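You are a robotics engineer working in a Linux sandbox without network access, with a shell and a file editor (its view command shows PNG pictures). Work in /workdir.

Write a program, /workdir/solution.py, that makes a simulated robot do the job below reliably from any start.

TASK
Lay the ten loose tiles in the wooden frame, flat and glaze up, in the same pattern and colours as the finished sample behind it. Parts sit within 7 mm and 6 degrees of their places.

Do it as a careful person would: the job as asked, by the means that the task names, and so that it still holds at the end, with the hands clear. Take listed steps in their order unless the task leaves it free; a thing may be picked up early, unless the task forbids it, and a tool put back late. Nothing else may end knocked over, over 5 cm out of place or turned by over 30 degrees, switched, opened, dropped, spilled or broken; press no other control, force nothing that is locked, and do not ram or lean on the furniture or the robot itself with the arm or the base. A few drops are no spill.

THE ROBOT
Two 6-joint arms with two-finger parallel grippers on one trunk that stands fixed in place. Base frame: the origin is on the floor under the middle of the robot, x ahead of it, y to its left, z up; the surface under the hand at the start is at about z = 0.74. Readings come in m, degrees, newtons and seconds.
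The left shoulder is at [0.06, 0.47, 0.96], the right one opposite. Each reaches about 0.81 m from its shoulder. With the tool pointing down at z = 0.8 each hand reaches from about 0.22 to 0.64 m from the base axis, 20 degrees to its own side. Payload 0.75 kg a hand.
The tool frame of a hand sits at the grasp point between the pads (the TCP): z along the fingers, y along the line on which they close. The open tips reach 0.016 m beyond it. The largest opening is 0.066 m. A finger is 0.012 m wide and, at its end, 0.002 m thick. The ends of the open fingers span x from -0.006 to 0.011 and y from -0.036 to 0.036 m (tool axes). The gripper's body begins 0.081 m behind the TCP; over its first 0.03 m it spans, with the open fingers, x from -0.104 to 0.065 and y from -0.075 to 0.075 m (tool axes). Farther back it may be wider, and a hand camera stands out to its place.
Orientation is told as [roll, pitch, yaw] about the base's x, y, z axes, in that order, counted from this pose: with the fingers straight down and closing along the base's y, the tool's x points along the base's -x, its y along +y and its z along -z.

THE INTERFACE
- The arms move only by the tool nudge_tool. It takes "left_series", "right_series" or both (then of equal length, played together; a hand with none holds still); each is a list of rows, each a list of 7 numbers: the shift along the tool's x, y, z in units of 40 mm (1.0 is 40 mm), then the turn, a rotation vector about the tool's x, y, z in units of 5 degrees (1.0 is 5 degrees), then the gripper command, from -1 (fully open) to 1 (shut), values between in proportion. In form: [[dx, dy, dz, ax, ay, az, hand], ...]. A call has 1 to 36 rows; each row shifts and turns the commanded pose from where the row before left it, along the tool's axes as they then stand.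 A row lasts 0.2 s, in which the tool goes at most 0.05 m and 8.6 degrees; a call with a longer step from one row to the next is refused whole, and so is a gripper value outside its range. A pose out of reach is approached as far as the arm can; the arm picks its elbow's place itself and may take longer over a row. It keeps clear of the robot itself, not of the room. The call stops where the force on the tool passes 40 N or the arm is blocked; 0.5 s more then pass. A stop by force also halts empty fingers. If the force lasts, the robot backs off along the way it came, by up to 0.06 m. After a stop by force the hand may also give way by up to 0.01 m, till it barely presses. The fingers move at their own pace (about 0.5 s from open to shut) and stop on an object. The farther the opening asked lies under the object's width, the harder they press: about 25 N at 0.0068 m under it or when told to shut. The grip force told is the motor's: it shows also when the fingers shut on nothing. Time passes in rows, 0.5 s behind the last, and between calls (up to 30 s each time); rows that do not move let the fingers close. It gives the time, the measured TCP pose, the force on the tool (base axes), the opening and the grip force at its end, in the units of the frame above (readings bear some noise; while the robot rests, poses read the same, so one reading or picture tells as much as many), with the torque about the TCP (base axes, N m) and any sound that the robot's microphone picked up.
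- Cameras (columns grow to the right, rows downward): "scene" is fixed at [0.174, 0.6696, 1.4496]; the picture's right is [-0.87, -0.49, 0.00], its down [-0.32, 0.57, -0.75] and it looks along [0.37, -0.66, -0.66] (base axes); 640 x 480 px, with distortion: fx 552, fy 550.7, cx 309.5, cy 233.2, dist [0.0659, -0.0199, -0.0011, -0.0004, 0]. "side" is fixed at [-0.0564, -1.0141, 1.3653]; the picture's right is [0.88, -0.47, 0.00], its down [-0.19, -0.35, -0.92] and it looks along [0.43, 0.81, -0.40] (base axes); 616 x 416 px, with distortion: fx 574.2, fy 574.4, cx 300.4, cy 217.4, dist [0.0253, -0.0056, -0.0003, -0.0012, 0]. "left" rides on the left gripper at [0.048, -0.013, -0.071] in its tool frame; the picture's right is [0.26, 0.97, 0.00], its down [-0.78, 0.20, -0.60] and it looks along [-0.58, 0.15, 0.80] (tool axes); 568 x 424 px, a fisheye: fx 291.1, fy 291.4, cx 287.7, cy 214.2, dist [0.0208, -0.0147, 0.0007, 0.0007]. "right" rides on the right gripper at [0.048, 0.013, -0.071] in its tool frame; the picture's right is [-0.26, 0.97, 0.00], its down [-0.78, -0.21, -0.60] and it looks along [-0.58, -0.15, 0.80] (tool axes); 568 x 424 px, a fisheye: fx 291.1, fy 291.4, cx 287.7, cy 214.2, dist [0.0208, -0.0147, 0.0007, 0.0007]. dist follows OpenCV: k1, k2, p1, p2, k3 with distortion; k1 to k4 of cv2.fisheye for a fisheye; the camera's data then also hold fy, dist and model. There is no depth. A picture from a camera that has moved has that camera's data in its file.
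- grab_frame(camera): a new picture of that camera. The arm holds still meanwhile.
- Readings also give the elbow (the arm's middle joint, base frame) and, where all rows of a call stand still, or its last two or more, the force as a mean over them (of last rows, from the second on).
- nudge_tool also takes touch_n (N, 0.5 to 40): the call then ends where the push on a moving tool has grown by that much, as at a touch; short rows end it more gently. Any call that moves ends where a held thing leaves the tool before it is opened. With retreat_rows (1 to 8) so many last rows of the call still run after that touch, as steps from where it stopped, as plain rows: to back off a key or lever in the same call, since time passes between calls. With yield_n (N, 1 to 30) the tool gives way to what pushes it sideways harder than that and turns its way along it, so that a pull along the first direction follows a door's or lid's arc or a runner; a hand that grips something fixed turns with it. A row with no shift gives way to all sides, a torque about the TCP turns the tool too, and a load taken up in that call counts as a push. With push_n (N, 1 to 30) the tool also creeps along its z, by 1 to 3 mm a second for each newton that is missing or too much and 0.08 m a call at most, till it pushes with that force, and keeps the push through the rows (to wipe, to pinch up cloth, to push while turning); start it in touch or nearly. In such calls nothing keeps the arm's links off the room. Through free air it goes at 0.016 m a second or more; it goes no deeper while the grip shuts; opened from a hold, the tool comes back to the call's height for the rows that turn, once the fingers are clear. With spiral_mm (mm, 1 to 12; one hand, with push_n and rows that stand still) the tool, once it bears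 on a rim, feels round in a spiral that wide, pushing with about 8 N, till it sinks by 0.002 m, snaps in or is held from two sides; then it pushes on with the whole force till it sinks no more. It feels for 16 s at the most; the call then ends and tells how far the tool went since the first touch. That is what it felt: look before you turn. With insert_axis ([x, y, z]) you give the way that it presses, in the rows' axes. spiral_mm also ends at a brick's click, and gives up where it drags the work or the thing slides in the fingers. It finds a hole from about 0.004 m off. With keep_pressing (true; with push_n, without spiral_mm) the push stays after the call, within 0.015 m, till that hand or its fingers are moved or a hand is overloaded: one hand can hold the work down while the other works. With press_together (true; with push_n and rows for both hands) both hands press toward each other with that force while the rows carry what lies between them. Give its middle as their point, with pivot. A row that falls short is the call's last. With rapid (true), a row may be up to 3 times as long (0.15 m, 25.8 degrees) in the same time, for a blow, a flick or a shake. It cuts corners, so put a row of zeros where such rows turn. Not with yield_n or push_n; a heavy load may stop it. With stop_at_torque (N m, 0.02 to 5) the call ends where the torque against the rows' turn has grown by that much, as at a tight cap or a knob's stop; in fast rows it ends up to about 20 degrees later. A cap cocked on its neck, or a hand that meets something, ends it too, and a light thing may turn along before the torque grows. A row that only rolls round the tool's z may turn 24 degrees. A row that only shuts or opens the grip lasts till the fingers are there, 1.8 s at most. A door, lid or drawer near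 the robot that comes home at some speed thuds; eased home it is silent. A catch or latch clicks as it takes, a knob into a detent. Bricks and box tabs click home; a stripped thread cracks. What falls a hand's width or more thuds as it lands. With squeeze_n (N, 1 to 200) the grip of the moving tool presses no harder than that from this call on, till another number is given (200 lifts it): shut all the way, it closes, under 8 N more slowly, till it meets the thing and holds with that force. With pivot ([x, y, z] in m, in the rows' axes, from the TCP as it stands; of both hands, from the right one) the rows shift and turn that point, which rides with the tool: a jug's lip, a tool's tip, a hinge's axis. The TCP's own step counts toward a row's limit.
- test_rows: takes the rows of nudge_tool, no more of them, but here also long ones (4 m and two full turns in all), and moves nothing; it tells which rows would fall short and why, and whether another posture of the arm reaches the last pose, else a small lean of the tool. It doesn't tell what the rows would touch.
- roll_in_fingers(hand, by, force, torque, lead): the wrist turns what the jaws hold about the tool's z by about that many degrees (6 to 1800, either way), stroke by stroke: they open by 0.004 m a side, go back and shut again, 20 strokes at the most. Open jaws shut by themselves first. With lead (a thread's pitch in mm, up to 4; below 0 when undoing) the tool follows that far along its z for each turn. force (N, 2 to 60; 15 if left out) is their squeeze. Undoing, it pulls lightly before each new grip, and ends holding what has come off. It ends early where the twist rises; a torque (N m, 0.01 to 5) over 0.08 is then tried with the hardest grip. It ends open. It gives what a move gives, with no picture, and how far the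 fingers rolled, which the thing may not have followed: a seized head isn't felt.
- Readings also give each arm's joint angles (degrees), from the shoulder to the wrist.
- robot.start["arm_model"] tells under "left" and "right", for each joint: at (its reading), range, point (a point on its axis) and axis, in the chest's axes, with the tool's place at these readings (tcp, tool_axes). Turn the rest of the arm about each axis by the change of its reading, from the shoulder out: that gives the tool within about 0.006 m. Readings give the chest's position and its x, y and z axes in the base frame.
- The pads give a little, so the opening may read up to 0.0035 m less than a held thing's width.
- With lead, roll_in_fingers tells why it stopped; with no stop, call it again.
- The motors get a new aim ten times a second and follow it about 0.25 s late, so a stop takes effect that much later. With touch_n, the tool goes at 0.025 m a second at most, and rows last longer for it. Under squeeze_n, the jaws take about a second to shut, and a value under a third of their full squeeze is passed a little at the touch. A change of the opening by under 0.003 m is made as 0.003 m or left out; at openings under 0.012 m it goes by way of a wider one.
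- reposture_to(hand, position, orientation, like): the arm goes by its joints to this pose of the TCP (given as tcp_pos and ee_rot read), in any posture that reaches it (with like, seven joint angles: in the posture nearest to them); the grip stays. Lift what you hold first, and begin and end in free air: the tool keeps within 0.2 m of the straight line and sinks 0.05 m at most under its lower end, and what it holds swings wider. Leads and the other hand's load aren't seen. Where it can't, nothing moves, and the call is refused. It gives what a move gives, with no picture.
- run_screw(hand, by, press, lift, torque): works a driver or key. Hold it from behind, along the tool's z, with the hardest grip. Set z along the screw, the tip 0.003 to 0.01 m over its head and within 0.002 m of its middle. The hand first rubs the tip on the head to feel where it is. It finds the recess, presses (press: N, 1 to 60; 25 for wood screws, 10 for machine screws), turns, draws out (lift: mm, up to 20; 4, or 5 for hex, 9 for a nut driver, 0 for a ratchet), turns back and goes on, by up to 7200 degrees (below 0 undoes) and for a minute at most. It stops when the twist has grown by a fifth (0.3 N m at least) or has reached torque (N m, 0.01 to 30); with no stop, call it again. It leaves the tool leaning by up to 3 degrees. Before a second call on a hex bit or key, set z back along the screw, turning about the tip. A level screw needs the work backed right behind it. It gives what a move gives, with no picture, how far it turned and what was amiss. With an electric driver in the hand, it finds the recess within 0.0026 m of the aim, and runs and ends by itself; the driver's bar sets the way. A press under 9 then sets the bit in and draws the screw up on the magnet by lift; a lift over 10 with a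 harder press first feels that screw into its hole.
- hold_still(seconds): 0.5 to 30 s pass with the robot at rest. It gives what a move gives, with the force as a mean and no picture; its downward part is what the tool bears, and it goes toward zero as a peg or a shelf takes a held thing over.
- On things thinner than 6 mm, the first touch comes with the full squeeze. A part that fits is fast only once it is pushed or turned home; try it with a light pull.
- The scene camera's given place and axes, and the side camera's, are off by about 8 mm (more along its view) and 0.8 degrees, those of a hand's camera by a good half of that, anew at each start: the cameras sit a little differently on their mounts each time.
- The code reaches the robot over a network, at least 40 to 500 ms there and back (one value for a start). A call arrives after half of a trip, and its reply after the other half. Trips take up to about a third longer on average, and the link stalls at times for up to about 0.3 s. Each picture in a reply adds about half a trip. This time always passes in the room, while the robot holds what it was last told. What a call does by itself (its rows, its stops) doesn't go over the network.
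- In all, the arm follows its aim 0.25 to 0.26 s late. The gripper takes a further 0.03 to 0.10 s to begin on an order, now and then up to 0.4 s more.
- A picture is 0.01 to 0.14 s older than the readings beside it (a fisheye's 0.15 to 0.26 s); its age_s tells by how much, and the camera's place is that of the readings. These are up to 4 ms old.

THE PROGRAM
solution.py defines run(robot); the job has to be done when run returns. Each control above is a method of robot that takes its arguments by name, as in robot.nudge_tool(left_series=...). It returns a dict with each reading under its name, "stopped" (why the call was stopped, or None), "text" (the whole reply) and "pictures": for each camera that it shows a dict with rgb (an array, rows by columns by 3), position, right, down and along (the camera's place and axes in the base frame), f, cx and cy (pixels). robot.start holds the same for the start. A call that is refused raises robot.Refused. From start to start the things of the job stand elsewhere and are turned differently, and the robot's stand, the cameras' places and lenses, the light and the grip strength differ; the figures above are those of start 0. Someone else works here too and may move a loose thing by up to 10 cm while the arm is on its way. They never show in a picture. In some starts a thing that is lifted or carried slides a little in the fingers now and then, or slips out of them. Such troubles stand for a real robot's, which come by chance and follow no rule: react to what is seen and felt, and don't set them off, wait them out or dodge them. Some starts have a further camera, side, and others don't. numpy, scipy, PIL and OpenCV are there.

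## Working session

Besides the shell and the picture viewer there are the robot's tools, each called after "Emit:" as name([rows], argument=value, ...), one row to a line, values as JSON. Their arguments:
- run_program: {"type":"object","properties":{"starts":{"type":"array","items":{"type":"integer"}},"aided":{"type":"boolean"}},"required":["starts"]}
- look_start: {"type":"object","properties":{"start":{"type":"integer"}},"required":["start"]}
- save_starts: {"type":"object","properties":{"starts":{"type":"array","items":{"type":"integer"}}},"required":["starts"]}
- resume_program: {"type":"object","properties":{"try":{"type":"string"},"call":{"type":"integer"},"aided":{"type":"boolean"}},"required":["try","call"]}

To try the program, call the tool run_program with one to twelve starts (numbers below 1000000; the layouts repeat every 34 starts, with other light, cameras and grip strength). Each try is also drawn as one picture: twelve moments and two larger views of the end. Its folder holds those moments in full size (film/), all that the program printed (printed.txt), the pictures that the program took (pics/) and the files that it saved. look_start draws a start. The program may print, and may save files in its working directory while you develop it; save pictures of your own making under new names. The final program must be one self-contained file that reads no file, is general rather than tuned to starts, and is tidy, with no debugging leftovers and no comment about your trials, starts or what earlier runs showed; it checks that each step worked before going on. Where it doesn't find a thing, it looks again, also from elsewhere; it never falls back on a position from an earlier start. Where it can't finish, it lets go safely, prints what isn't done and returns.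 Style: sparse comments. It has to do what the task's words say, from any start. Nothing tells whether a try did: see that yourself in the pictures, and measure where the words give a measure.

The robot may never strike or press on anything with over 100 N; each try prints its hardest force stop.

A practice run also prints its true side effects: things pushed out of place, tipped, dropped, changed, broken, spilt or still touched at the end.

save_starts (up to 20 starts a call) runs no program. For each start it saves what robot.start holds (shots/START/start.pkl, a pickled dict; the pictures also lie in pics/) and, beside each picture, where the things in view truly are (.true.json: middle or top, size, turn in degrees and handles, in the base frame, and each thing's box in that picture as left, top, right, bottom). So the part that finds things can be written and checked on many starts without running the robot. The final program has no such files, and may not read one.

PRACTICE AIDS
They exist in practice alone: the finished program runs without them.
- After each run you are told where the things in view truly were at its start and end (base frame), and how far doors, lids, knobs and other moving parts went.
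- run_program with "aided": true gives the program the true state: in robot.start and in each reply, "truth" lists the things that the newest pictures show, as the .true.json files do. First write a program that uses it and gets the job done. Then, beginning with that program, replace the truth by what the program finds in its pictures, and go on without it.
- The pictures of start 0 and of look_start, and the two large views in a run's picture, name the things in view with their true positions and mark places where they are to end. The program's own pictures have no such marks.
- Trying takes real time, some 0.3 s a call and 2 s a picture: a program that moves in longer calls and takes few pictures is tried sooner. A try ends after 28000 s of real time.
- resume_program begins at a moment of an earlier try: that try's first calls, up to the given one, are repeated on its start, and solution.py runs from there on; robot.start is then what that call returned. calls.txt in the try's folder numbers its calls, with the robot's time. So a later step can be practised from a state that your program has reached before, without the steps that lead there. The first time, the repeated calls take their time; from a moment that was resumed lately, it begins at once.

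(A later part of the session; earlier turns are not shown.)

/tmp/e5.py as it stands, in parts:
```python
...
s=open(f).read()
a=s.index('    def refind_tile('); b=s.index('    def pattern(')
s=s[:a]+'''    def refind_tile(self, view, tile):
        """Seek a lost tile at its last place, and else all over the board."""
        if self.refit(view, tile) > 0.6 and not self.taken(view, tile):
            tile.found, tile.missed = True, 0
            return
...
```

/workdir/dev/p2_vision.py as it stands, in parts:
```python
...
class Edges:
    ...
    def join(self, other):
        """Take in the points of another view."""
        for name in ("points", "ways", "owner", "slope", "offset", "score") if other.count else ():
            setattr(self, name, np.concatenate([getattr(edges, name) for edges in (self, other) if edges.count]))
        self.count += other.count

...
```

```bash
cd /workdir/dev; cat p4_find.py; sed -n 1,150p p5_world.py
```

```text
def grid(a, b):
    return np.stack(np.meshgrid(a, b, indexing="ij"), -1).reshape(-1, 2)


def visible_tones(view, bodies, points):
    distance = np.linalg.norm(points - view.p, axis=1)
    clear = view.shows(points) & (cast(view.p, (points - view.p) / distance[:, None], bodies)[0] > distance - 0.002)
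    return tone(sample(view.rgb, view.pixels(points)[None])[0])[clear]


def wood_tone(view, bodies, frame):
    """The board's tone, which serves as the picture's white balance; None if little of it shows."""
    flat = grid(np.linspace(-0.13, 0.13, 14), np.linspace(-0.4, 0.4, 40))
    tones = visible_tones(view, bodies, frame.p + np.c_[flat, np.full(len(flat), BOARD_Z - FLOOR_Z)] @ frame.R.T)
    return np.median(tones, 0) if len(tones) > 30 else None


def hues_of(chroma, white=0.36):
    """How much of each glaze's colour a chroma shows; white gets a fixed share."""
    size = np.linalg.norm(GLAZES, axis=1)
    along = chroma @ GLAZES.T / size
    across = np.sqrt(np.maximum((chroma ** 2).sum(-1)[..., None] - along ** 2, 0))
    return np.insert(np.clip((along - across) / size, 0, 1), 0, white, axis=-1)


def tile_hues(view, bodies, tile, wood):
    """Hues of a tile's top and of those sides that show large enough, and the top's tone."""
    flat = grid(np.linspace(-0.75, 0.75, 7), np.linspace(-0.75, 0.75, 5))
    top = visible_tones(view, bodies, tile.p + (np.c_[flat, np.ones(len(flat))] * tile.half) @ tile.R.T)
    if len(top) < 12:
        return hues_of(np.zeros(2)), None
    hues = np.percentile(hues_of(top[:, 1:] - wood[1:] + WOOD), 60, axis=0)
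    for k in range(4):
        line = heading(k * np.pi / 2) + np.linspace(-0.7, 0.7, 9)[:, None] * heading((k + 1) * np.pi / 2)
        line = tile.p + (line * tile.half + UP * 0.001) @ tile.R.T
        side = visible_tones(view, bodies, line)
        if len(side) > 6 and np.linalg.norm(view.pixels(line[4]) - view.pixels(line[4] + UP * THICK)) > 9:
            hues = np.maximum(hues, 0.6 * hues_of(np.median(side, 0)[1:] - wood[1:] + WOOD))
    return hues, np.median(top, 0)


def edge_maps(view, centre, yaw, span, cell, length):
    """Tone steps across x and across y, averaged along that length, on a level plane seen from above."""
    n, k = int(2 * span / cell) | 1, int(length / cell) | 1
    u = (np.arange(n) - n // 2) * cell
    px = view.pixels(centre + np.c_[grid(u, u), np.zeros(n * n)] @ about_z(yaw).T).reshape(n, n, 2)
    tones, hidden = tone(sample(cv2.GaussianBlur(view.rgb, (0, 0), 0.7), px)), sample(view.hidden, px, 1)
    for angle in np.arange(0, 90, 5):
        M = cv2.getRotationMatrix2D((n // 2, n // 2), -float(angle), 1)
        turned, blind = cv2.warpAffine(tones, M, (n, n)), cv2.warpAffine(hidden, M, (n, n), borderValue=1)
        maps = []
        for axis, box in enumerate(((k, 1), (1, k))):
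            step = sum(np.roll(turned, -d, axis) - np.roll(turned, d, axis) for d in (1, 2)) / 2
            maps.append(cv2.blur(step * (cv2.blur(blind, (5, 5)) < 0.01)[..., None], box))
        yield yaw + angle * DEG, maps


def peaks(score, least, yaw, centre, cell):
    spots = np.argwhere((score > least) & (score == cv2.dilate(score, np.ones((15, 15), np.uint8))))
    return [(score[i, j], centre + about_z(yaw) @ [(i - len(score) // 2) * cell, (j - len(score) // 2) * cell, 0])
            for i, j in spots]


def frame_in(view, centre, span):
    """The best fitting frame within that span of a place, or None."""
    cell, found, centre = 0.004, [], np.r_[centre[:2], RAIL_Z]
    step = tone(PAINT["rail"][0]) - tone(PAINT["floor"][0])
    inner, outer = round(FRAME_IN / cell), round(FRAME_OUT / cell)
    for yaw, maps in edge_maps(view, centre, 0, span + FRAME_OUT, cell, 0.18):
        sides = []
        for axis, sign in itertools.product((0, 1), (1, -1)):
            inward = cv2.dilate(sign * maps[axis] @ step, np.ones((3, 3), np.uint8))
            outward = cv2.dilate(-sign * maps[axis] @ step, np.ones((3, 3), np.uint8))
            sides.append(np.clip(np.minimum(np.roll(inward, -sign * inner, axis), 1.5 * np.roll(outward, -sign * outer, axis))
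                                 / (step @ step), 0, 0.8))
        found += [(*spot, yaw) for spot in peaks(np.mean(sides, 0), 0.2, yaw, centre, cell)]
    best = None
    for _, p, yaw in sorted(found, key=lambda spot: -spot[0])[:4]:
        frame = Frame(p, wrap(yaw, np.pi / 2))
        edges = align(view, [frame], [frame], {frame: flat_root(0.005, 3 * DEG)}, ((10, 10), (4, 1), (3, 1)))
        if edges and edges.count > 80:
            frame.fit, frame.shown = edges.fit.mean(), edges.count
            if best is None or frame.fit > best.fit:
                best = frame
    return best


def tile_spots(view, board, height):
    """Places over the board, turns and cell counts where the view shows the outline of a tile's top at that height."""
    cell, found, centre = 0.0025, [], np.r_[board.p[:2], height]
    half = round(WIDTH / 2 / cell)
    for yaw, maps in edge_maps(view, centre, 0, BOARD_HALF[1] + 0.06, cell, 0.036):
        steps = [np.tanh(np.sqrt(np.einsum("ijk,ijk->ij", m, m)) / 0.17) for m in maps]
        shapes = [(1, yaw, 0, [np.roll(steps[axis], d, axis) for axis in (0, 1) for d in (half, -half)])]
        for axis in (0, 1):
            sides = [np.roll(steps[axis], d, axis) for d in (2 * half, -2 * half)]
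            sides += [np.roll(steps[1 - axis], (d, e), (0, 1)) for d in (half, -half) for e in (half, -half)]
            shapes.append((2, yaw + axis * np.pi / 2, 0.5 * steps[axis], sides))
        inside = 0.3 * np.maximum(*steps)
        for cells, long_way, seam, sides in shapes:
            score = (np.mean(sides, 0) + np.min(sides, 0)) / 2 - np.maximum(seam, inside)
            found += [(*spot, long_way, cells) for spot in peaks(score, 0.38, yaw, centre, cell)
                      if (np.abs(board.local(spot[1])) < BOARD_HALF + 0.02)[:2].all()]
    kept = []
    for spot in sorted(found, key=lambda spot: -spot[0]):
        if all(np.linalg.norm(spot[1] - other[1]) > 0.012 or spot[3] != other[3] for other in kept):
            kept.append(spot)
    return kept[:24]


def read_sample(view, frame, wood):
    """Hues of the sample's cells and the strength of the seams below and right of them; None if not in view."""
    def spread(u, v, yaw):
        return (u[..., None] * np.array([np.cos(SAMPLE_SLOPE), 0, np.sin(SAMPLE_SLOPE)])
                + v[..., None] * np.array([0.0, 1.0, 0.0])) @ about_z(yaw).T

    tones = tone(cv2.GaussianBlur(view.rgb, (0, 0), 0.7))
    steep = np.sqrt(sum((cv2.Sobel(tones, -1, *d) ** 2).sum(2) for d in ((1, 0), (0, 1))))
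    steep = cv2.GaussianBlur(np.tanh(steep / 0.3) * (1 - view.hidden), (0, 0), 1)
    middles = ((CELLS - 1) / 2 - np.arange(CELLS)) * PITCH
    lines, runs = (CELLS / 2 - np.arange(CELLS + 1)) * PITCH, (middles[:, None] + [-0.012, 0.012]).ravel()
    on, off = (np.vstack([grid(a, runs), grid(runs, a)]) for a in (lines, middles))
    weights = np.r_[np.full(len(on), 1 / len(on)), np.full(len(off), -1 / len(off))]
    centre, yaw = np.r_[frame.p[:2] + [0.25, 0], SAMPLE_Z], 0
    for shifts, spins in ((grid(np.arange(-0.08, 0.081, 0.006), np.arange(-0.15, 0.151, 0.004)), np.arange(-12, 13, 4)),
                          (grid(*[np.arange(-0.006, 0.007, 0.0015)] * 2), np.arange(-3, 3.1, 1))):
        centres, turns = centre + np.c_[shifts, np.zeros(len(shifts))], yaw + spins * DEG
        scores = np.array([sample(steep, view.pixels(centres[:, None] + spread(*np.vstack([on, off]).T, a))) @ weights
                           for a in turns])
        i, j = np.unravel_index(scores.argmax(), scores.shape)
        centre, yaw = centres[j], turns[i]
    cells = grid(middles, middles)[:, None] + grid(*[np.linspace(-0.016, 0.016, 4)] * 2)
    cells = centre + spread(cells[..., 0], cells[..., 1], yaw)
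    if scores.max() < 0.46 or view.shows(cells.reshape(-1, 3)).mean() < 0.97:
        return None
    chroma = sample(tones, view.pixels(cells))[..., 1:] - wood[1:] + WOOD
    seams = [[sample(steep, view.pixels(centre + spread(*(grid(middles, middles) + side).T, yaw))[None])[0]
              for side in sides] for sides in ([(-PITCH / 2, d) for d in (-0.015, 0, 0.015)],
                                               [(d, -PITCH / 2) for d in (-0.015, 0, 0.015)])]
    return np.median(hues_of(chroma, 0.22), axis=1), np.median(seams, axis=1)


def best_pattern(hues, seams, tiles):
    """Slots with these tiles in them, coloured and arranged to agree best with the tiles' and the sample's hues and its seams."""
    @functools.cache
    def fill(free, stock):
        if not free:
            return 0, ()
        cell, options = min(free), [(-np.inf, ())]
        shapes = [((cell,), 0), ((cell, cell + CELLS), seams[0][cell])]
        shapes += [((cell, cell + 1), seams[1][cell])] if (cell + 1) % CELLS else []
        for (cells, seam), tile in itertools.product(shapes, tiles):
            if tile in stock and len(cells) == tile.cells and free.issuperset(cells):
                agreement = sum(hues[cell] + tile.hues for cell in cells)
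                score, rest = fill(free.difference(cells), stock - {tile})
                options.append((score + agreement.max() - seam, ((cells, COLOURS[agreement.argmax()], tile), *rest)))
        return max(options, key=lambda option: option[0])

    return [Slot(*part) for part in fill(frozenset(range(CELLS ** 2)), frozenset(tiles))[1]]


def seen_tip(views, arm):
    """Where a hand's camera sees TIP between the open fingers, in its own axes; None if they do not stand out."""
    view, ends = views[-1], []
    view.p, view.R = arm.mount
    brightest = np.max([other.rgb.max(2) for other in views], axis=0)
    for side in (-1, 1):
        corner = view.pixels(TIP + [0, side * arm.gap / 2, 0]).astype(int) - 55
        patch = brightest[corner[1]:corner[1] + 110, corner[0]:corner[0] + 110]
        patch = cv2.resize(patch, None, fx=4, fy=4, interpolation=cv2.INTER_CUBIC)
        limit = np.mean(np.percentile(patch, (5, 5, 75)))
        dark = cv2.morphologyEx((patch < limit).astype(np.uint8), cv2.MORPH_OPEN, np.ones((5, 5), np.uint8))
        _, labels, stats, _ = cv2.connectedComponentsWithStats(dark)
        finger = np.argwhere(labels == 1 + stats[1:, cv2.CC_STAT_AREA].argmax())[:, ::-1]
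        ends.append((finger[(finger @ [0.6 * side, 1]).argmin()] + 0.5) / 4 - 0.5 + corner)
    rays = view.rays(ends)
    ranges, residue = np.linalg.lstsq(np.c_[-rays[0], rays[1]], [0, arm.gap, 0], rcond=None)[:2]
    tip = ranges @ rays / 2
    return tip @ view.R if residue[0] < 0.002 ** 2 and np.linalg.norm(view.p + tip - TIP) < 0.02 else None
class World:
    """What the pictures have shown of the frame, the tiles and the sample."""

    def __init__(self, frame):
        self.frame, self.tiles, self.sighted, self.readings = frame, [], [], []
        self.board = Body([frame.p[0] + 0.01, frame.p[1], BOARD_Z - BOARD_HALF[2]], frame.yaw, [(np.zeros(3), BOARD_HALF, "wood")])
        table = (UP * TABLE_Z, np.eye(3), 2 * LEVEL)
        easel = (np.r_[frame.p[:2] + [0.25, 0], SAMPLE_Z], turn([0, -SAMPLE_SLOPE, 0]), np.array([0.18, 0.2, 0.003]))
        self.furniture = [table, easel] + self.board.boxes()

    @property
    def bodies(self):
        return [self.frame] + [tile for tile in self.tiles if tile.found]

    def boxes(self, without=None):
        return self.furniture + [box for body in self.bodies if body is not without for box in body.boxes()]

    def walls(self, without, level):
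        """The boxes that stand above that level."""
        return [box for box in self.boxes(without) if box[0][2] + box[2][2] > level + 0.003]

    def level(self, p):
        """Height of what a tile with this middle would lie on."""
        framed = (np.abs(self.frame.local(p)[..., :2]) < FRAME_IN).all(-1)
        aboard = (np.abs(self.board.local(p)[..., :2]) < BOARD_HALF[:2]).all(-1)
        return np.where(framed, FLOOR_Z, np.where(aboard, BOARD_Z, TABLE_Z))

    def lay(self, tile):
        level = self.level(tile.p)
        tile.p, tile.R, tile.flat = tile.p * LEVEL + UP * (level + THICK / 2), about_z(tile.yaw), True
        tile.carrier = self.frame if level == FLOOR_Z else None

    def refit(self, view, tile, shift=0.007, spin=6 * DEG, also=None):
        """Seek a tile near its place, lying flat or else propped on something; keep a pose only if it fits."""
        bodies = self.bodies if tile in self.bodies else self.bodies + [tile]
        before, rating = (tile.p, tile.R, tile.flat), (tile.fit, tile.shown)
        reach = int(np.clip(2.2 * shift * view.f[0] / np.linalg.norm(tile.p - view.p), 6, 60))
        best = 0.0, before, rating
        for flat in (True, False):
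            tile.p, tile.R, tile.flat = before
            if flat or tile.flat:
                self.lay(tile)
            if not flat and tile.flat:
                tile.p, tile.flat = tile.p + UP * 0.004, False
            root = flat_root(shift, spin) if flat else np.diag([shift, shift, 0.004, 8 * DEG, 8 * DEG, spin])
            edges = align(view, bodies, [tile], {tile: root}, ((reach, 50 if flat else 150), (max(reach // 4, 4), 10), (3, 1)), also)
            if edges:
                score = edges.rate(tile) - self.oddness(tile)
                if score > max(best[0], 0.42) and tile.shown >= 3 and tile.fit > 0.3:
                    best = score, (tile.p, tile.R, flat), (tile.fit, tile.shown)
            if best[0] > 0.72 and not also:
                break
        (tile.p, tile.R, tile.flat), (tile.fit, tile.shown) = best[1:]
        if tile.flat or not self.raised(tile):
            self.lay(tile)
        return best[0]

    def oddness(self, tile):
        """How much speaks against a tile's pose: cutting into a wall, hovering, or being propped at all."""
        level = self.level(tile.p)
        if tile.flat:
            return 40 * np.clip(-clearance(tile.place(tile.rim) - UP * 0.02, self.walls(tile, level)) - 0.003, 0, 0.003)
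        low = tile.place(tile.corners)[:, 2].min() - level
        hover = max(abs(self.support(tile)) - 0.003, min(low - 0.0015, 0.006 - low), 0)
        return 0.08 + 40 * hover + 0.1 * (not self.raised(tile))

    def refit_held(self, view, tile, grip, across):
        """Let a held tile slide and swing between the pads if that fits clearly better; gives the root of its pose covariance."""
        axes = np.array([np.cross(across, tile.R[:, 2]), across, tile.R[:, 2]]).T
        twists = np.block([[axes, np.cross(axes.T, tile.p - grip).T], [np.zeros((3, 3)), axes]])
        still = twists * [0.0012, 0.0007, 0.001, DEG, 1.5 * DEG, DEG]
        moved = twists * [0.003, 0.001, 0.002, DEG, 3.5 * DEG, DEG]
        p, R, options = tile.p, tile.R, []
        changes = itertools.product([moved], np.linspace(-0.012, 0.012, 5), (-6 * DEG, 0, 6 * DEG))
        for root, slide, swing in [(still, 0, 0), *changes]:
            Q = turn(across * swing)
            tile.p, tile.R = grip + Q @ (p + axes[:, 0] * slide - grip), Q @ R
            edges = align(view, self.bodies, [tile], {tile: root}, ((8 if root is still else 20, 30), (6, 5), (3, 1)))
            options.append(((edges.fit.mean() if edges else 0) - 0.08 * (root is moved) - 5 * abs(slide), tile.p, tile.R))
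        _, tile.p, tile.R = max(options, key=lambda option: option[0])
        return still

    def raised(self, tile):
        """Whether a corner of a tile is high enough to rest on a rail or on another tile."""
        return tile.place(tile.corners)[:, 2].max() > self.level(tile.p) + THICK + 0.0048

    def support(self, tile):
        """How far a tile's underside hovers over the things beneath it."""
        return clearance(tile.place(tile.rim * 0.97 - UP * THICK / 2), self.boxes(tile))

    def observe(self, view, root, loose, held=None):
        """Fit the view and all bodies together, those in loose less bound to their places; None if that fails."""
        bodies = self.bodies
        before = [(body.p, body.R) for body in bodies]
        free = {view: root}
        for body in bodies:
            slack = 0.0025 if body in loose else 0.0006
            spin = slack / (0.2 if body is self.frame else 0.07)
            free[body] = held[1] if held and body is held[0] else flat_root(slack, spin) if body.flat else full_root(slack, spin)
        edges = align(view, bodies, bodies, free, ((16, 20), (5, 1), (3, 1)) if view.fisheye else ((4, 1), (3, 1)))
        for body in bodies:
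            body.fit, body.shown = 0.0, 0
            if edges:
                edges.rate(body)
        if edges and edges.fit.mean() > 0.35:
            for tile in bodies[1:]:
                if not (tile.flat or tile.carrier is view or self.raised(tile)):
                    self.lay(tile)
            return edges
        for body, pose in zip(bodies, before):
            body.p, body.R = pose
        return None

    def review(self, view):
        """Seek those bodies anew that should show well and do not; one that is missed twice is lost."""
        for body in self.bodies:
            way = view.p - body.p
            if body.shown >= (15 if body is self.frame else 6) and way[2] > 0.35 * np.linalg.norm(way) and body.carrier is not view:
                there = body.fit > 0.25 or body is not self.frame and self.refit(view, body)
                body.missed = 0 if there else body.missed + 1
                body.found = body.missed < 2

    def refind_frame(self, view, root):
        """Seek the frame round its last place; the tiles in it are taken to have gone with it."""
        frame, bodies = self.frame, self.bodies
        seen, before = frame_in(view, frame.p, 0.14), (frame.p, frame.R)
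        if seen is None:
            return False
        relocate(frame, seen.p, seen.R, self.tiles)
        edges = align(view, bodies, [frame], {view: root, frame: flat_root(0.03, 3 * DEG)}, ((10, 20), (4, 1), (3, 1)))
        if edges is None or edges.count < 80 or edges.fit.mean() < 0.5:
            relocate(frame, *before, self.tiles)
            return False
        frame.found, frame.missed = True, 0
        return True

    def refind_tile(self, view, tile):
        """Seek a lost tile at its last place, and else all over the board."""
        if self.refit(view, tile) > 0.6 and not self.taken(view, tile):
            tile.found, tile.missed = True, 0
            return
        for seen in self.discover(view, np.array([BOARD_Z, FLOOR_Z - 0.005, FLOOR_Z, FLOOR_Z + 0.008]) + THICK):
            lost = [tile for tile in self.tiles if not tile.found and tile.cells == seen.cells and seen.colour in (tile.colour, "white")]
            if lost:
                min(lost, key=lambda tile: np.linalg.norm(tile.p - seen.p) + (tile.colour != seen.colour)).become(seen)

    def take_stock(self, view):
        """Let a view vote for the loose tiles that it shows, and note their colours and the sample's."""
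        self.tiles = []
        for seen in self.discover(view, [BOARD_Z + THICK]):
```

```bash
cd /workdir; for d in runs/029_* runs/030_* runs/031_*; do n=$(grep -c reposture $d/calls.txt); cmp -s $d/solution.py solution.py || echo "DIFF $d"; [ $n -gt 2 ] && echo "$(basename $d): $(grep reposture $d/calls.txt | tail -n +3 | awk '{print $1}' | tr '\n' ' ')"; done; sed -n 84,96p runs/030_start219/calls.txt; ls runs/030_start219/pics | sed -n 50,70p
```

```text
029_start208: 121 316 
029_start211: 341 
029_start212: 445 505 560 
029_start214: 277 
030_start219: 91 439 452 
030_start222: 182 245 
030_start223: 33 215 
030_start225: 383 
031_start229: 376 476 
031_start234: 46 
031_start235: 173 278 292 
84 175.6 s nudge_tool
85 176.9 s nudge_tool
86 177.3 s grab_frame
87 179.5 s nudge_tool
88 181.8 s nudge_tool
89 183.7 s nudge_tool
90 184.1 s grab_frame
91 185.6 s reposture_to
92 191.0 s nudge_tool
93 191.4 s grab_frame
94 196.6 s nudge_tool
95 197.0 s grab_frame
96 199.4 s nudge_tool
086_left.png
090_left.json
090_left.png
094_left.json
094_left.png
097_left.json
097_left.png
101_left.json
101_left.png
105_right.json
105_right.png
110_right.json
110_right.png
115_right.json
115_right.png
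119_right.json
119_right.png
121_right.json
121_right.png
128_right.json
128_right.png
```

```bash
cd /workdir/dev; cat > tmp_v.py <<'EOF'
import glob, cv2, numpy as np, os, sys
ev=[]
for d in sorted(glob.glob('/workdir/runs/029_*')+glob.glob('/workdir/runs/03[01]_*')):
    L=[l.split() for l in open(d+'/calls.txt')]
    for l in [l for l in L if 'reposture_to' in l][2:]:
        ev.append((d,int(l[0])))
def tile(d,f):
    im=cv2.resize(cv2.imread(f),(316,236)); cv2.putText(im,d.split('start')[-1]+' '+os.path.basename(f)[:-4],(4,16),0,0.5,(0,255,255),2); return im
rows=[]
for d,n in ev:
    P=[f for f in sorted(glob.glob(d+'/pics/*.png')) if not os.path.basename(f).startswith('000')]
    B=[f for f in P if int(os.path.basename(f)[:3])<n]
    rows.append(np.hstack([tile(d,f) for f in B[-2:]]))
    print(d[-3:],n,[os.path.basename(f) for f in B[-3:]])
while len(rows)%2: rows.append(np.zeros_like(rows[0]))
R=[np.hstack(rows[i:i+2]) for i in range(0,len(rows),2)]
cv2.imwrite('/workdir/view/a.png',np.vstack(R[:6])); cv2.imwrite('/workdir/view/b.png',np.vstack(R[6:]))
EOF
python3 tmp_v.py
```

```text
208 121 ['113_right.png', '116_right.png', '120_right.png']
208 316 ['309_left.png', '312_left.png', '315_left.png']
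211 341 ['332_right.png', '336_left.png', '340_left.png']
212 445 ['438_right.png', '441_right.png', '444_right.png']
212 505 ['496_left.png', '498_left.png', '502_left.png']
212 560 ['551_left.png', '555_left.png', '558_left.png']
214 277 ['268_right.png', '270_right.png', '276_right.png']
219 91 ['083_left.png', '086_left.png', '090_left.png']
219 439 ['431_left.png', '433_left.png', '438_left.png']
219 452 ['444_left.png', '447_left.png', '450_left.png']
222 182 ['174_right.png', '178_right.png', '181_right.png']
222 245 ['236_left.png', '240_left.png', '243_left.png']
223 33 ['021_right.png', '024_right.png', '030_left.png']
223 215 ['205_right.png', '209_right.png', '212_right.png']
225 383 ['374_left.png', '378_left.png', '382_left.png']
229 376 ['367_right.png', '370_right.png', '373_right.png']
229 476 ['463_right.png', '468_right.png', '470_right.png']
234 46 ['033_left.png', '037_right.png', '041_left.png']
235 173 ['165_left.png', '169_left.png', '172_left.png']
235 278 ['269_right.png', '271_right.png', '275_right.png']
235 292 ['285_right.png', '287_right.png', '290_right.png']
```

View /workdir/view/a.png

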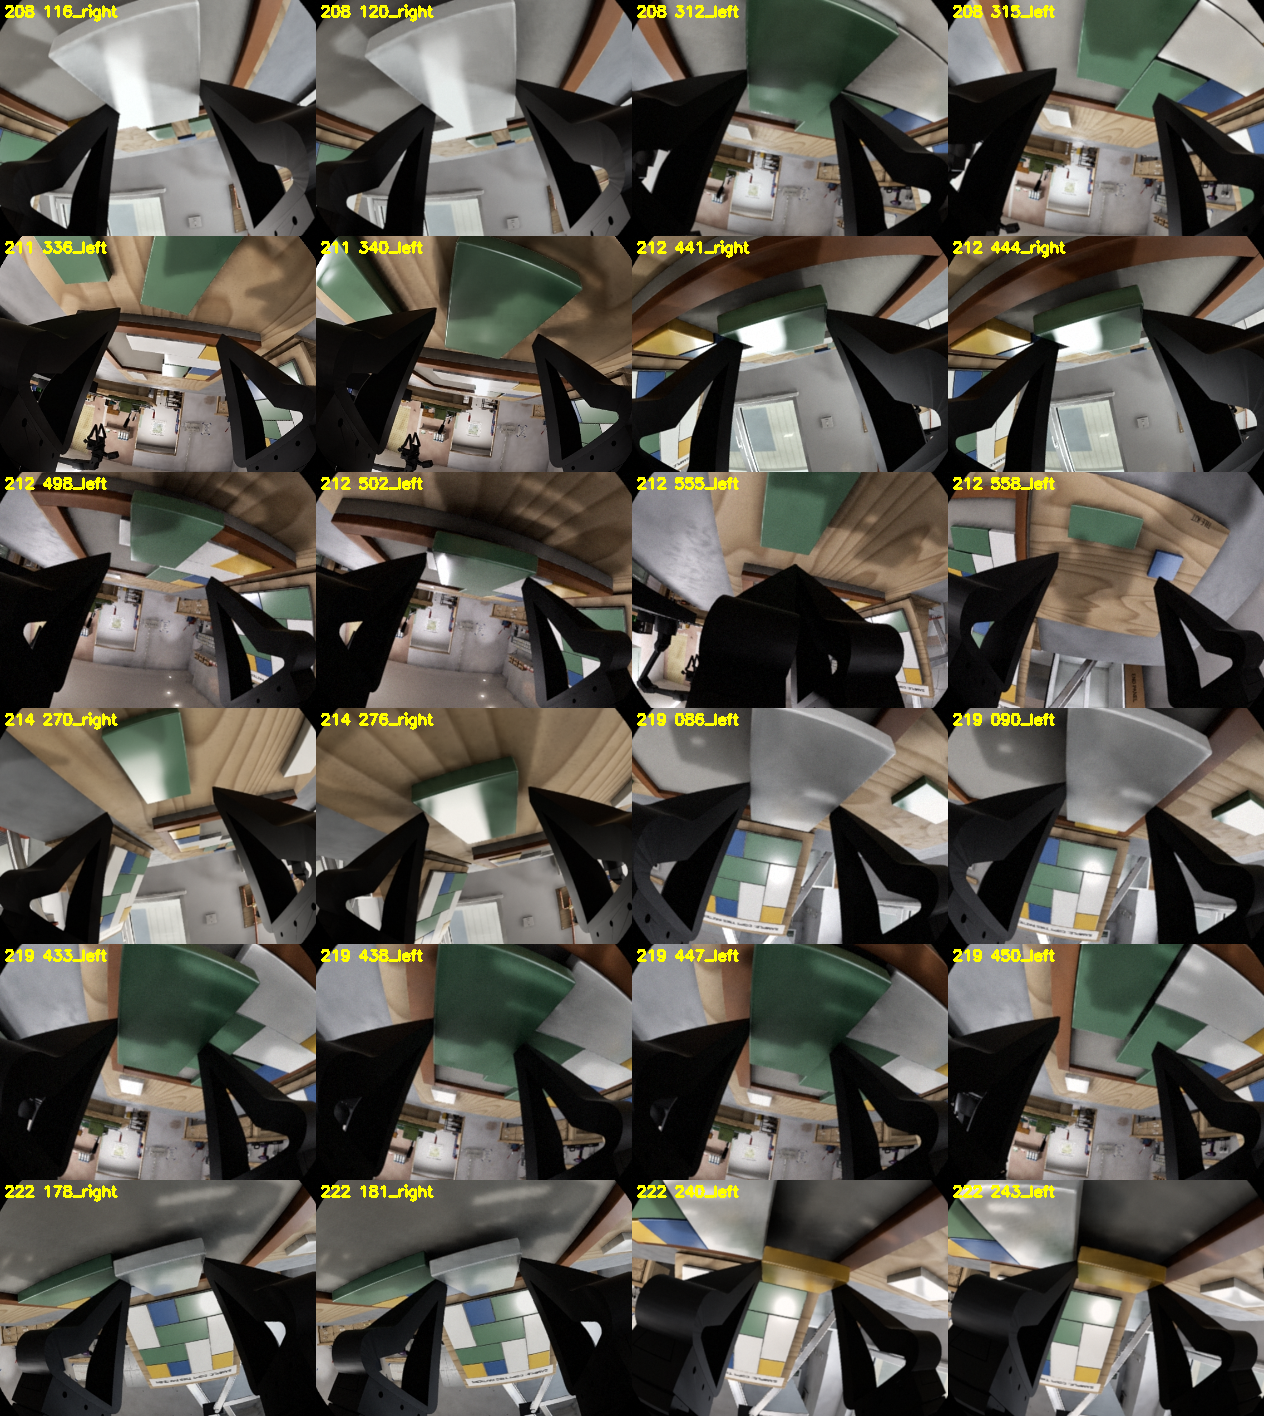

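View /workdir/view/b.png

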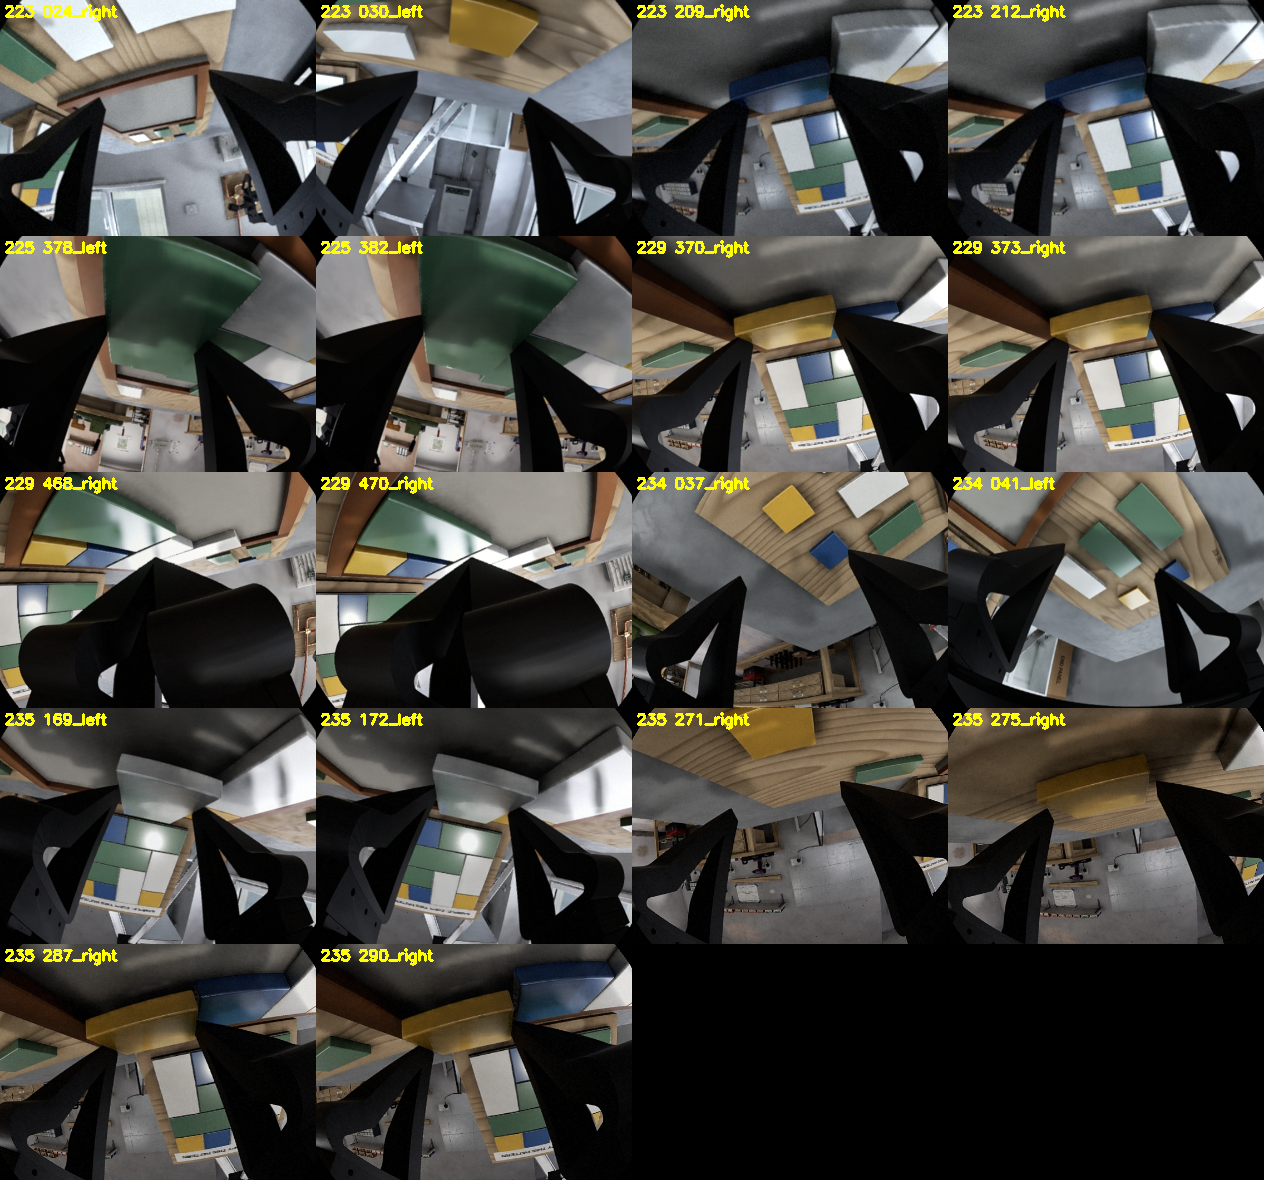

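```bash
cd /workdir/dev; cat > tmp_e.py <<'EOF'
import glob, collections
kinds=collections.Counter()
for d in sorted(glob.glob('/workdir/runs/029_*')+glob.glob('/workdir/runs/03[01]_*')):
    L=[l.split() for l in open(d+'/calls.txt')]
    kinds.update(l[3] for l in L)
    for i in [i for i,l in enumerate(L) if 'reposture_to' in l][2:]:
        print(d[-3:],L[i][0],' '.join('%s:%s(%.1f)'%(L[k][0],L[k][3][:4],float(L[k][1])-float(L[k-1][1])) for k in range(i-5,i+3)), L[i-1][4:], L[i-2][4:], L[i-3][4:])
print(kinds)
EOF
python3 tmp_e.py; grep -h -i "out of reach\|stopped\|left the" /workdir/runs/02[3-8]_*/replies.txt 2>/dev/null | sed 's/[0-9.\-]\+/N/g' | cut -c1-160 | sort | uniq -c | sort -rn | head
```

```text
208 121 116:grab(0.3) 117:nudg(2.1) 118:nudg(2.2) 119:nudg(1.8) 120:grab(0.3) 121:repo(1.4) 122:nudg(5.5) 123:grab(0.3) [] [] []
208 316 311:nudg(1.8) 312:grab(0.3) 313:nudg(4.5) 314:nudg(1.8) 315:grab(0.3) 316:repo(1.4) 317:nudg(4.6) 318:grab(0.3) [] [] []
211 341 336:grab(0.1) 337:nudg(1.7) 338:nudg(2.0) 339:nudg(1.7) 340:grab(0.2) 341:repo(0.9) 342:nudg(4.7) 343:grab(0.1) [] [] []
212 445 440:nudg(1.9) 441:grab(0.4) 442:nudg(4.2) 443:nudg(1.8) 444:grab(0.4) 445:repo(1.4) 446:nudg(4.7) 447:grab(0.4) [] [] []
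212 505 500:grab(0.3) 501:nudg(2.1) 502:nudg(2.2) 503:nudg(1.8) 504:grab(0.4) 505:repo(1.3) 506:nudg(5.1) 507:grab(0.4) [] [] []
212 560 555:nudg(1.8) 556:grab(0.3) 557:nudg(3.6) 558:nudg(1.9) 559:grab(0.4) 560:repo(1.3) 561:nudg(6.0) 562:grab(0.4) [] [] []
214 277 272:grab(0.1) 273:nudg(1.8) 274:nudg(2.1) 275:nudg(1.6) 276:grab(0.1) 277:repo(1.0) 278:nudg(5.1) 279:grab(0.1) [] [] []
219 91 86:grab(0.4) 87:nudg(2.2) 88:nudg(2.3) 89:nudg(1.9) 90:grab(0.4) 91:repo(1.5) 92:nudg(5.4) 93:grab(0.4) [] [] []
219 439 434:grab(0.4) 435:nudg(2.2) 436:nudg(2.3) 437:nudg(2.0) 438:grab(0.4) 439:repo(1.4) 440:nudg(4.1) 441:grab(0.4) [] [] []
219 452 447:grab(0.4) 448:nudg(2.2) 449:nudg(2.6) 450:nudg(1.9) 451:grab(0.4) 452:repo(1.4) 453:nudg(4.2) 454:grab(0.4) [] [] []
222 182 177:nudg(1.6) 178:grab(0.1) 179:nudg(3.2) 180:nudg(1.6) 181:grab(0.1) 182:repo(1.1) 183:nudg(5.0) 184:grab(0.1) [] [] []
222 245 240:grab(0.1) 241:nudg(1.7) 242:nudg(2.0) 243:nudg(1.6) 244:grab(0.1) 245:repo(0.9) 246:nudg(4.9) 247:grab(0.1) [] [] []
223 33 28:grab(0.1) 29:nudg(1.9) 30:nudg(2.0) 31:nudg(1.8) 32:grab(0.2) 33:repo(1.0) 34:nudg(3.9) 35:grab(0.1) [] [] []
223 215 210:grab(0.2) 211:nudg(1.8) 212:nudg(2.1) 213:nudg(1.7) 214:grab(0.1) 215:repo(1.1) 216:nudg(3.7) 217:grab(0.1) [] [] []
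225 383 378:nudg(1.8) 379:grab(0.2) 380:nudg(5.1) 381:nudg(1.7) 382:grab(0.3) 383:repo(1.2) 384:nudg(2.4) 385:grab(0.2) [] [] []
229 376 371:grab(0.2) 372:nudg(1.8) 373:nudg(2.1) 374:nudg(1.7) 375:grab(0.2) 376:repo(1.1) 377:nudg(5.4) 378:grab(0.2) [] [] []
229 476 471:nudg(1.7) 472:grab(0.2) 473:nudg(3.7) 474:nudg(1.7) 475:grab(0.2) 476:repo(1.2) 477:nudg(4.7) 478:grab(0.2) [] [] []
234 46 41:nudg(2.0) 42:grab(0.3) 43:nudg(3.8) 44:nudg(1.8) 45:grab(0.4) 46:repo(1.8) 47:nudg(3.1) 48:grab(0.3) [] [] []
235 173 168:nudg(1.7) 169:grab(0.2) 170:nudg(3.5) 171:nudg(1.7) 172:grab(0.2) 173:repo(1.1) 174:nudg(4.8) 175:grab(0.2) [] [] []
235 278 273:grab(0.2) 274:nudg(1.8) 275:nudg(2.1) 276:nudg(1.6) 277:grab(0.3) 278:repo(1.1) 279:nudg(4.3) 280:grab(0.2) [] [] []
235 292 287:grab(0.2) 288:nudg(1.8) 289:nudg(2.0) 290:nudg(1.7) 291:grab(0.2) 292:repo(1.1) 293:nudg(4.5) 294:grab(0.2) [] [] []
Counter({'nudge_tool': 9855, 'grab_frame': 4568, 'hold_still': 120, 'reposture_to': 89})
      6 #N nudge_tool {'right_series': N} clock: N | left_tcp_pos: [N, N, N] | left_ee_rot: [N, N, N] | left_ft_force: [N, N, N] | left_torque: [N, N, N] | left_finger_
      3 #N nudge_tool {'left_series': N} clock: N | left_tcp_pos: [N, N, N] | left_ee_rot: [N, N, N] | left_ft_force: [N, N, N] | left_torque: [N, N, N] | left_finger_g
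```

```bash
cd /workdir; grep -h -i "out of reach\|stopped\|left the" runs/02[3-8]_*/replies.txt 2>/dev/null | awk -F'|' '{s=""; for(i=1;i<=NF;i++) if ($i ~ /[Ss]topped|reach|left the/) s=s $i; print s}' | cut -c1-420; echo; grep -h -i "upset" runs/02[2-5]_*/log.txt | sed 's/^[0-9. ]*//' | sed 's/[0-9.\-]\+/N/g' | cut -c1-120 | sort | uniq -c | sort -rn | head -20
```

```text
 stopped in row 9 (right hand): the held thing left the tool; the commanded pose is now the measured one
 stopped in row 5 (left hand): the held thing left the tool; the commanded pose is now the measured one
 stopped in row 5 (right hand): the held thing left the tool; the commanded pose is now the measured one
 stopped in row 5 (left hand): the held thing left the tool; the commanded pose is now the measured one
 stopped in row 5 (right hand): the held thing left the tool; the commanded pose is now the measured one
 stopped in row 21 (right hand): the held thing left the tool; the commanded pose is now the measured one
 stopped in row 11 (right hand): the held thing left the tool; the commanded pose is now the measured one
 stopped in row 2 (right hand): the held thing left the tool; the commanded pose is now the measured one
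 stopped in row 5 (left hand): the held thing left the tool; the commanded pose is now the measured one

     28 [N Ns] UPSET something has moved
     26 [N Ns] UPSET the tile lies otherwise than thought
     25 [N Ns] UPSET the fingers are not round the tile
      7 [N Ns] UPSET the fingers did not get down beside the tile
      6 [N Ns] UPSET the tile is not over its place
      3 [N Ns] UPSET the grasp failed
      3 [N Ns] UPSET stopped in row N (left hand): the held thing left the tool; the commanded pose is now the measured one
      2 [N Ns] UPSET the arm fell short
      2 [N Ns] UPSET stopped in row N (right hand): the held thing left the tool; the commanded pose is now the measured one
      1 [N Ns] UPSET stopped in row N (right hand): the force on the tool passed its limit at N N (the readings are from after t
```

```bash
cd /workdir/dev; cat > tmp_v.py <<'EOF'
import glob, cv2, numpy as np, os, sys
rows=[]
def tile(d,f,n):
    im=cv2.resize(cv2.imread(f),(316,236)); cv2.putText(im,'%s call %d'%(d.split('start')[-1],n),(4,16),0,0.5,(0,255,255),2); return im
for d in sorted(glob.glob('/workdir/runs/029_*')+glob.glob('/workdir/runs/03[01]_*')):
    L=[l.split() for l in open(d+'/calls.txt')]
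    G=[int(l[0]) for l in L if 'grab_frame' in l]
    P=[f for f in sorted(glob.glob(d+'/pics/*.png')) if not os.path.basename(f).startswith('000')]
    assert len(G)==len(P),(d,len(G),len(P))
    for l in [l for l in L if 'reposture_to' in l][2:]:
        k=max(i for i,g in enumerate(G) if g<int(l[0]))
        rows.append(np.hstack([tile(d,P[i],G[i]) for i in (k-1,k)]))
while len(rows)%2: rows.append(np.zeros_like(rows[0]))
R=[np.hstack(rows[i:i+2]) for i in range(0,len(rows),2)]
cv2.imwrite('/workdir/view/a.png',np.vstack(R[:6])); cv2.imwrite('/workdir/view/b.png',np.vstack(R[6:]))
EOF
python3 tmp_v.py
```

```text
(no output)
```

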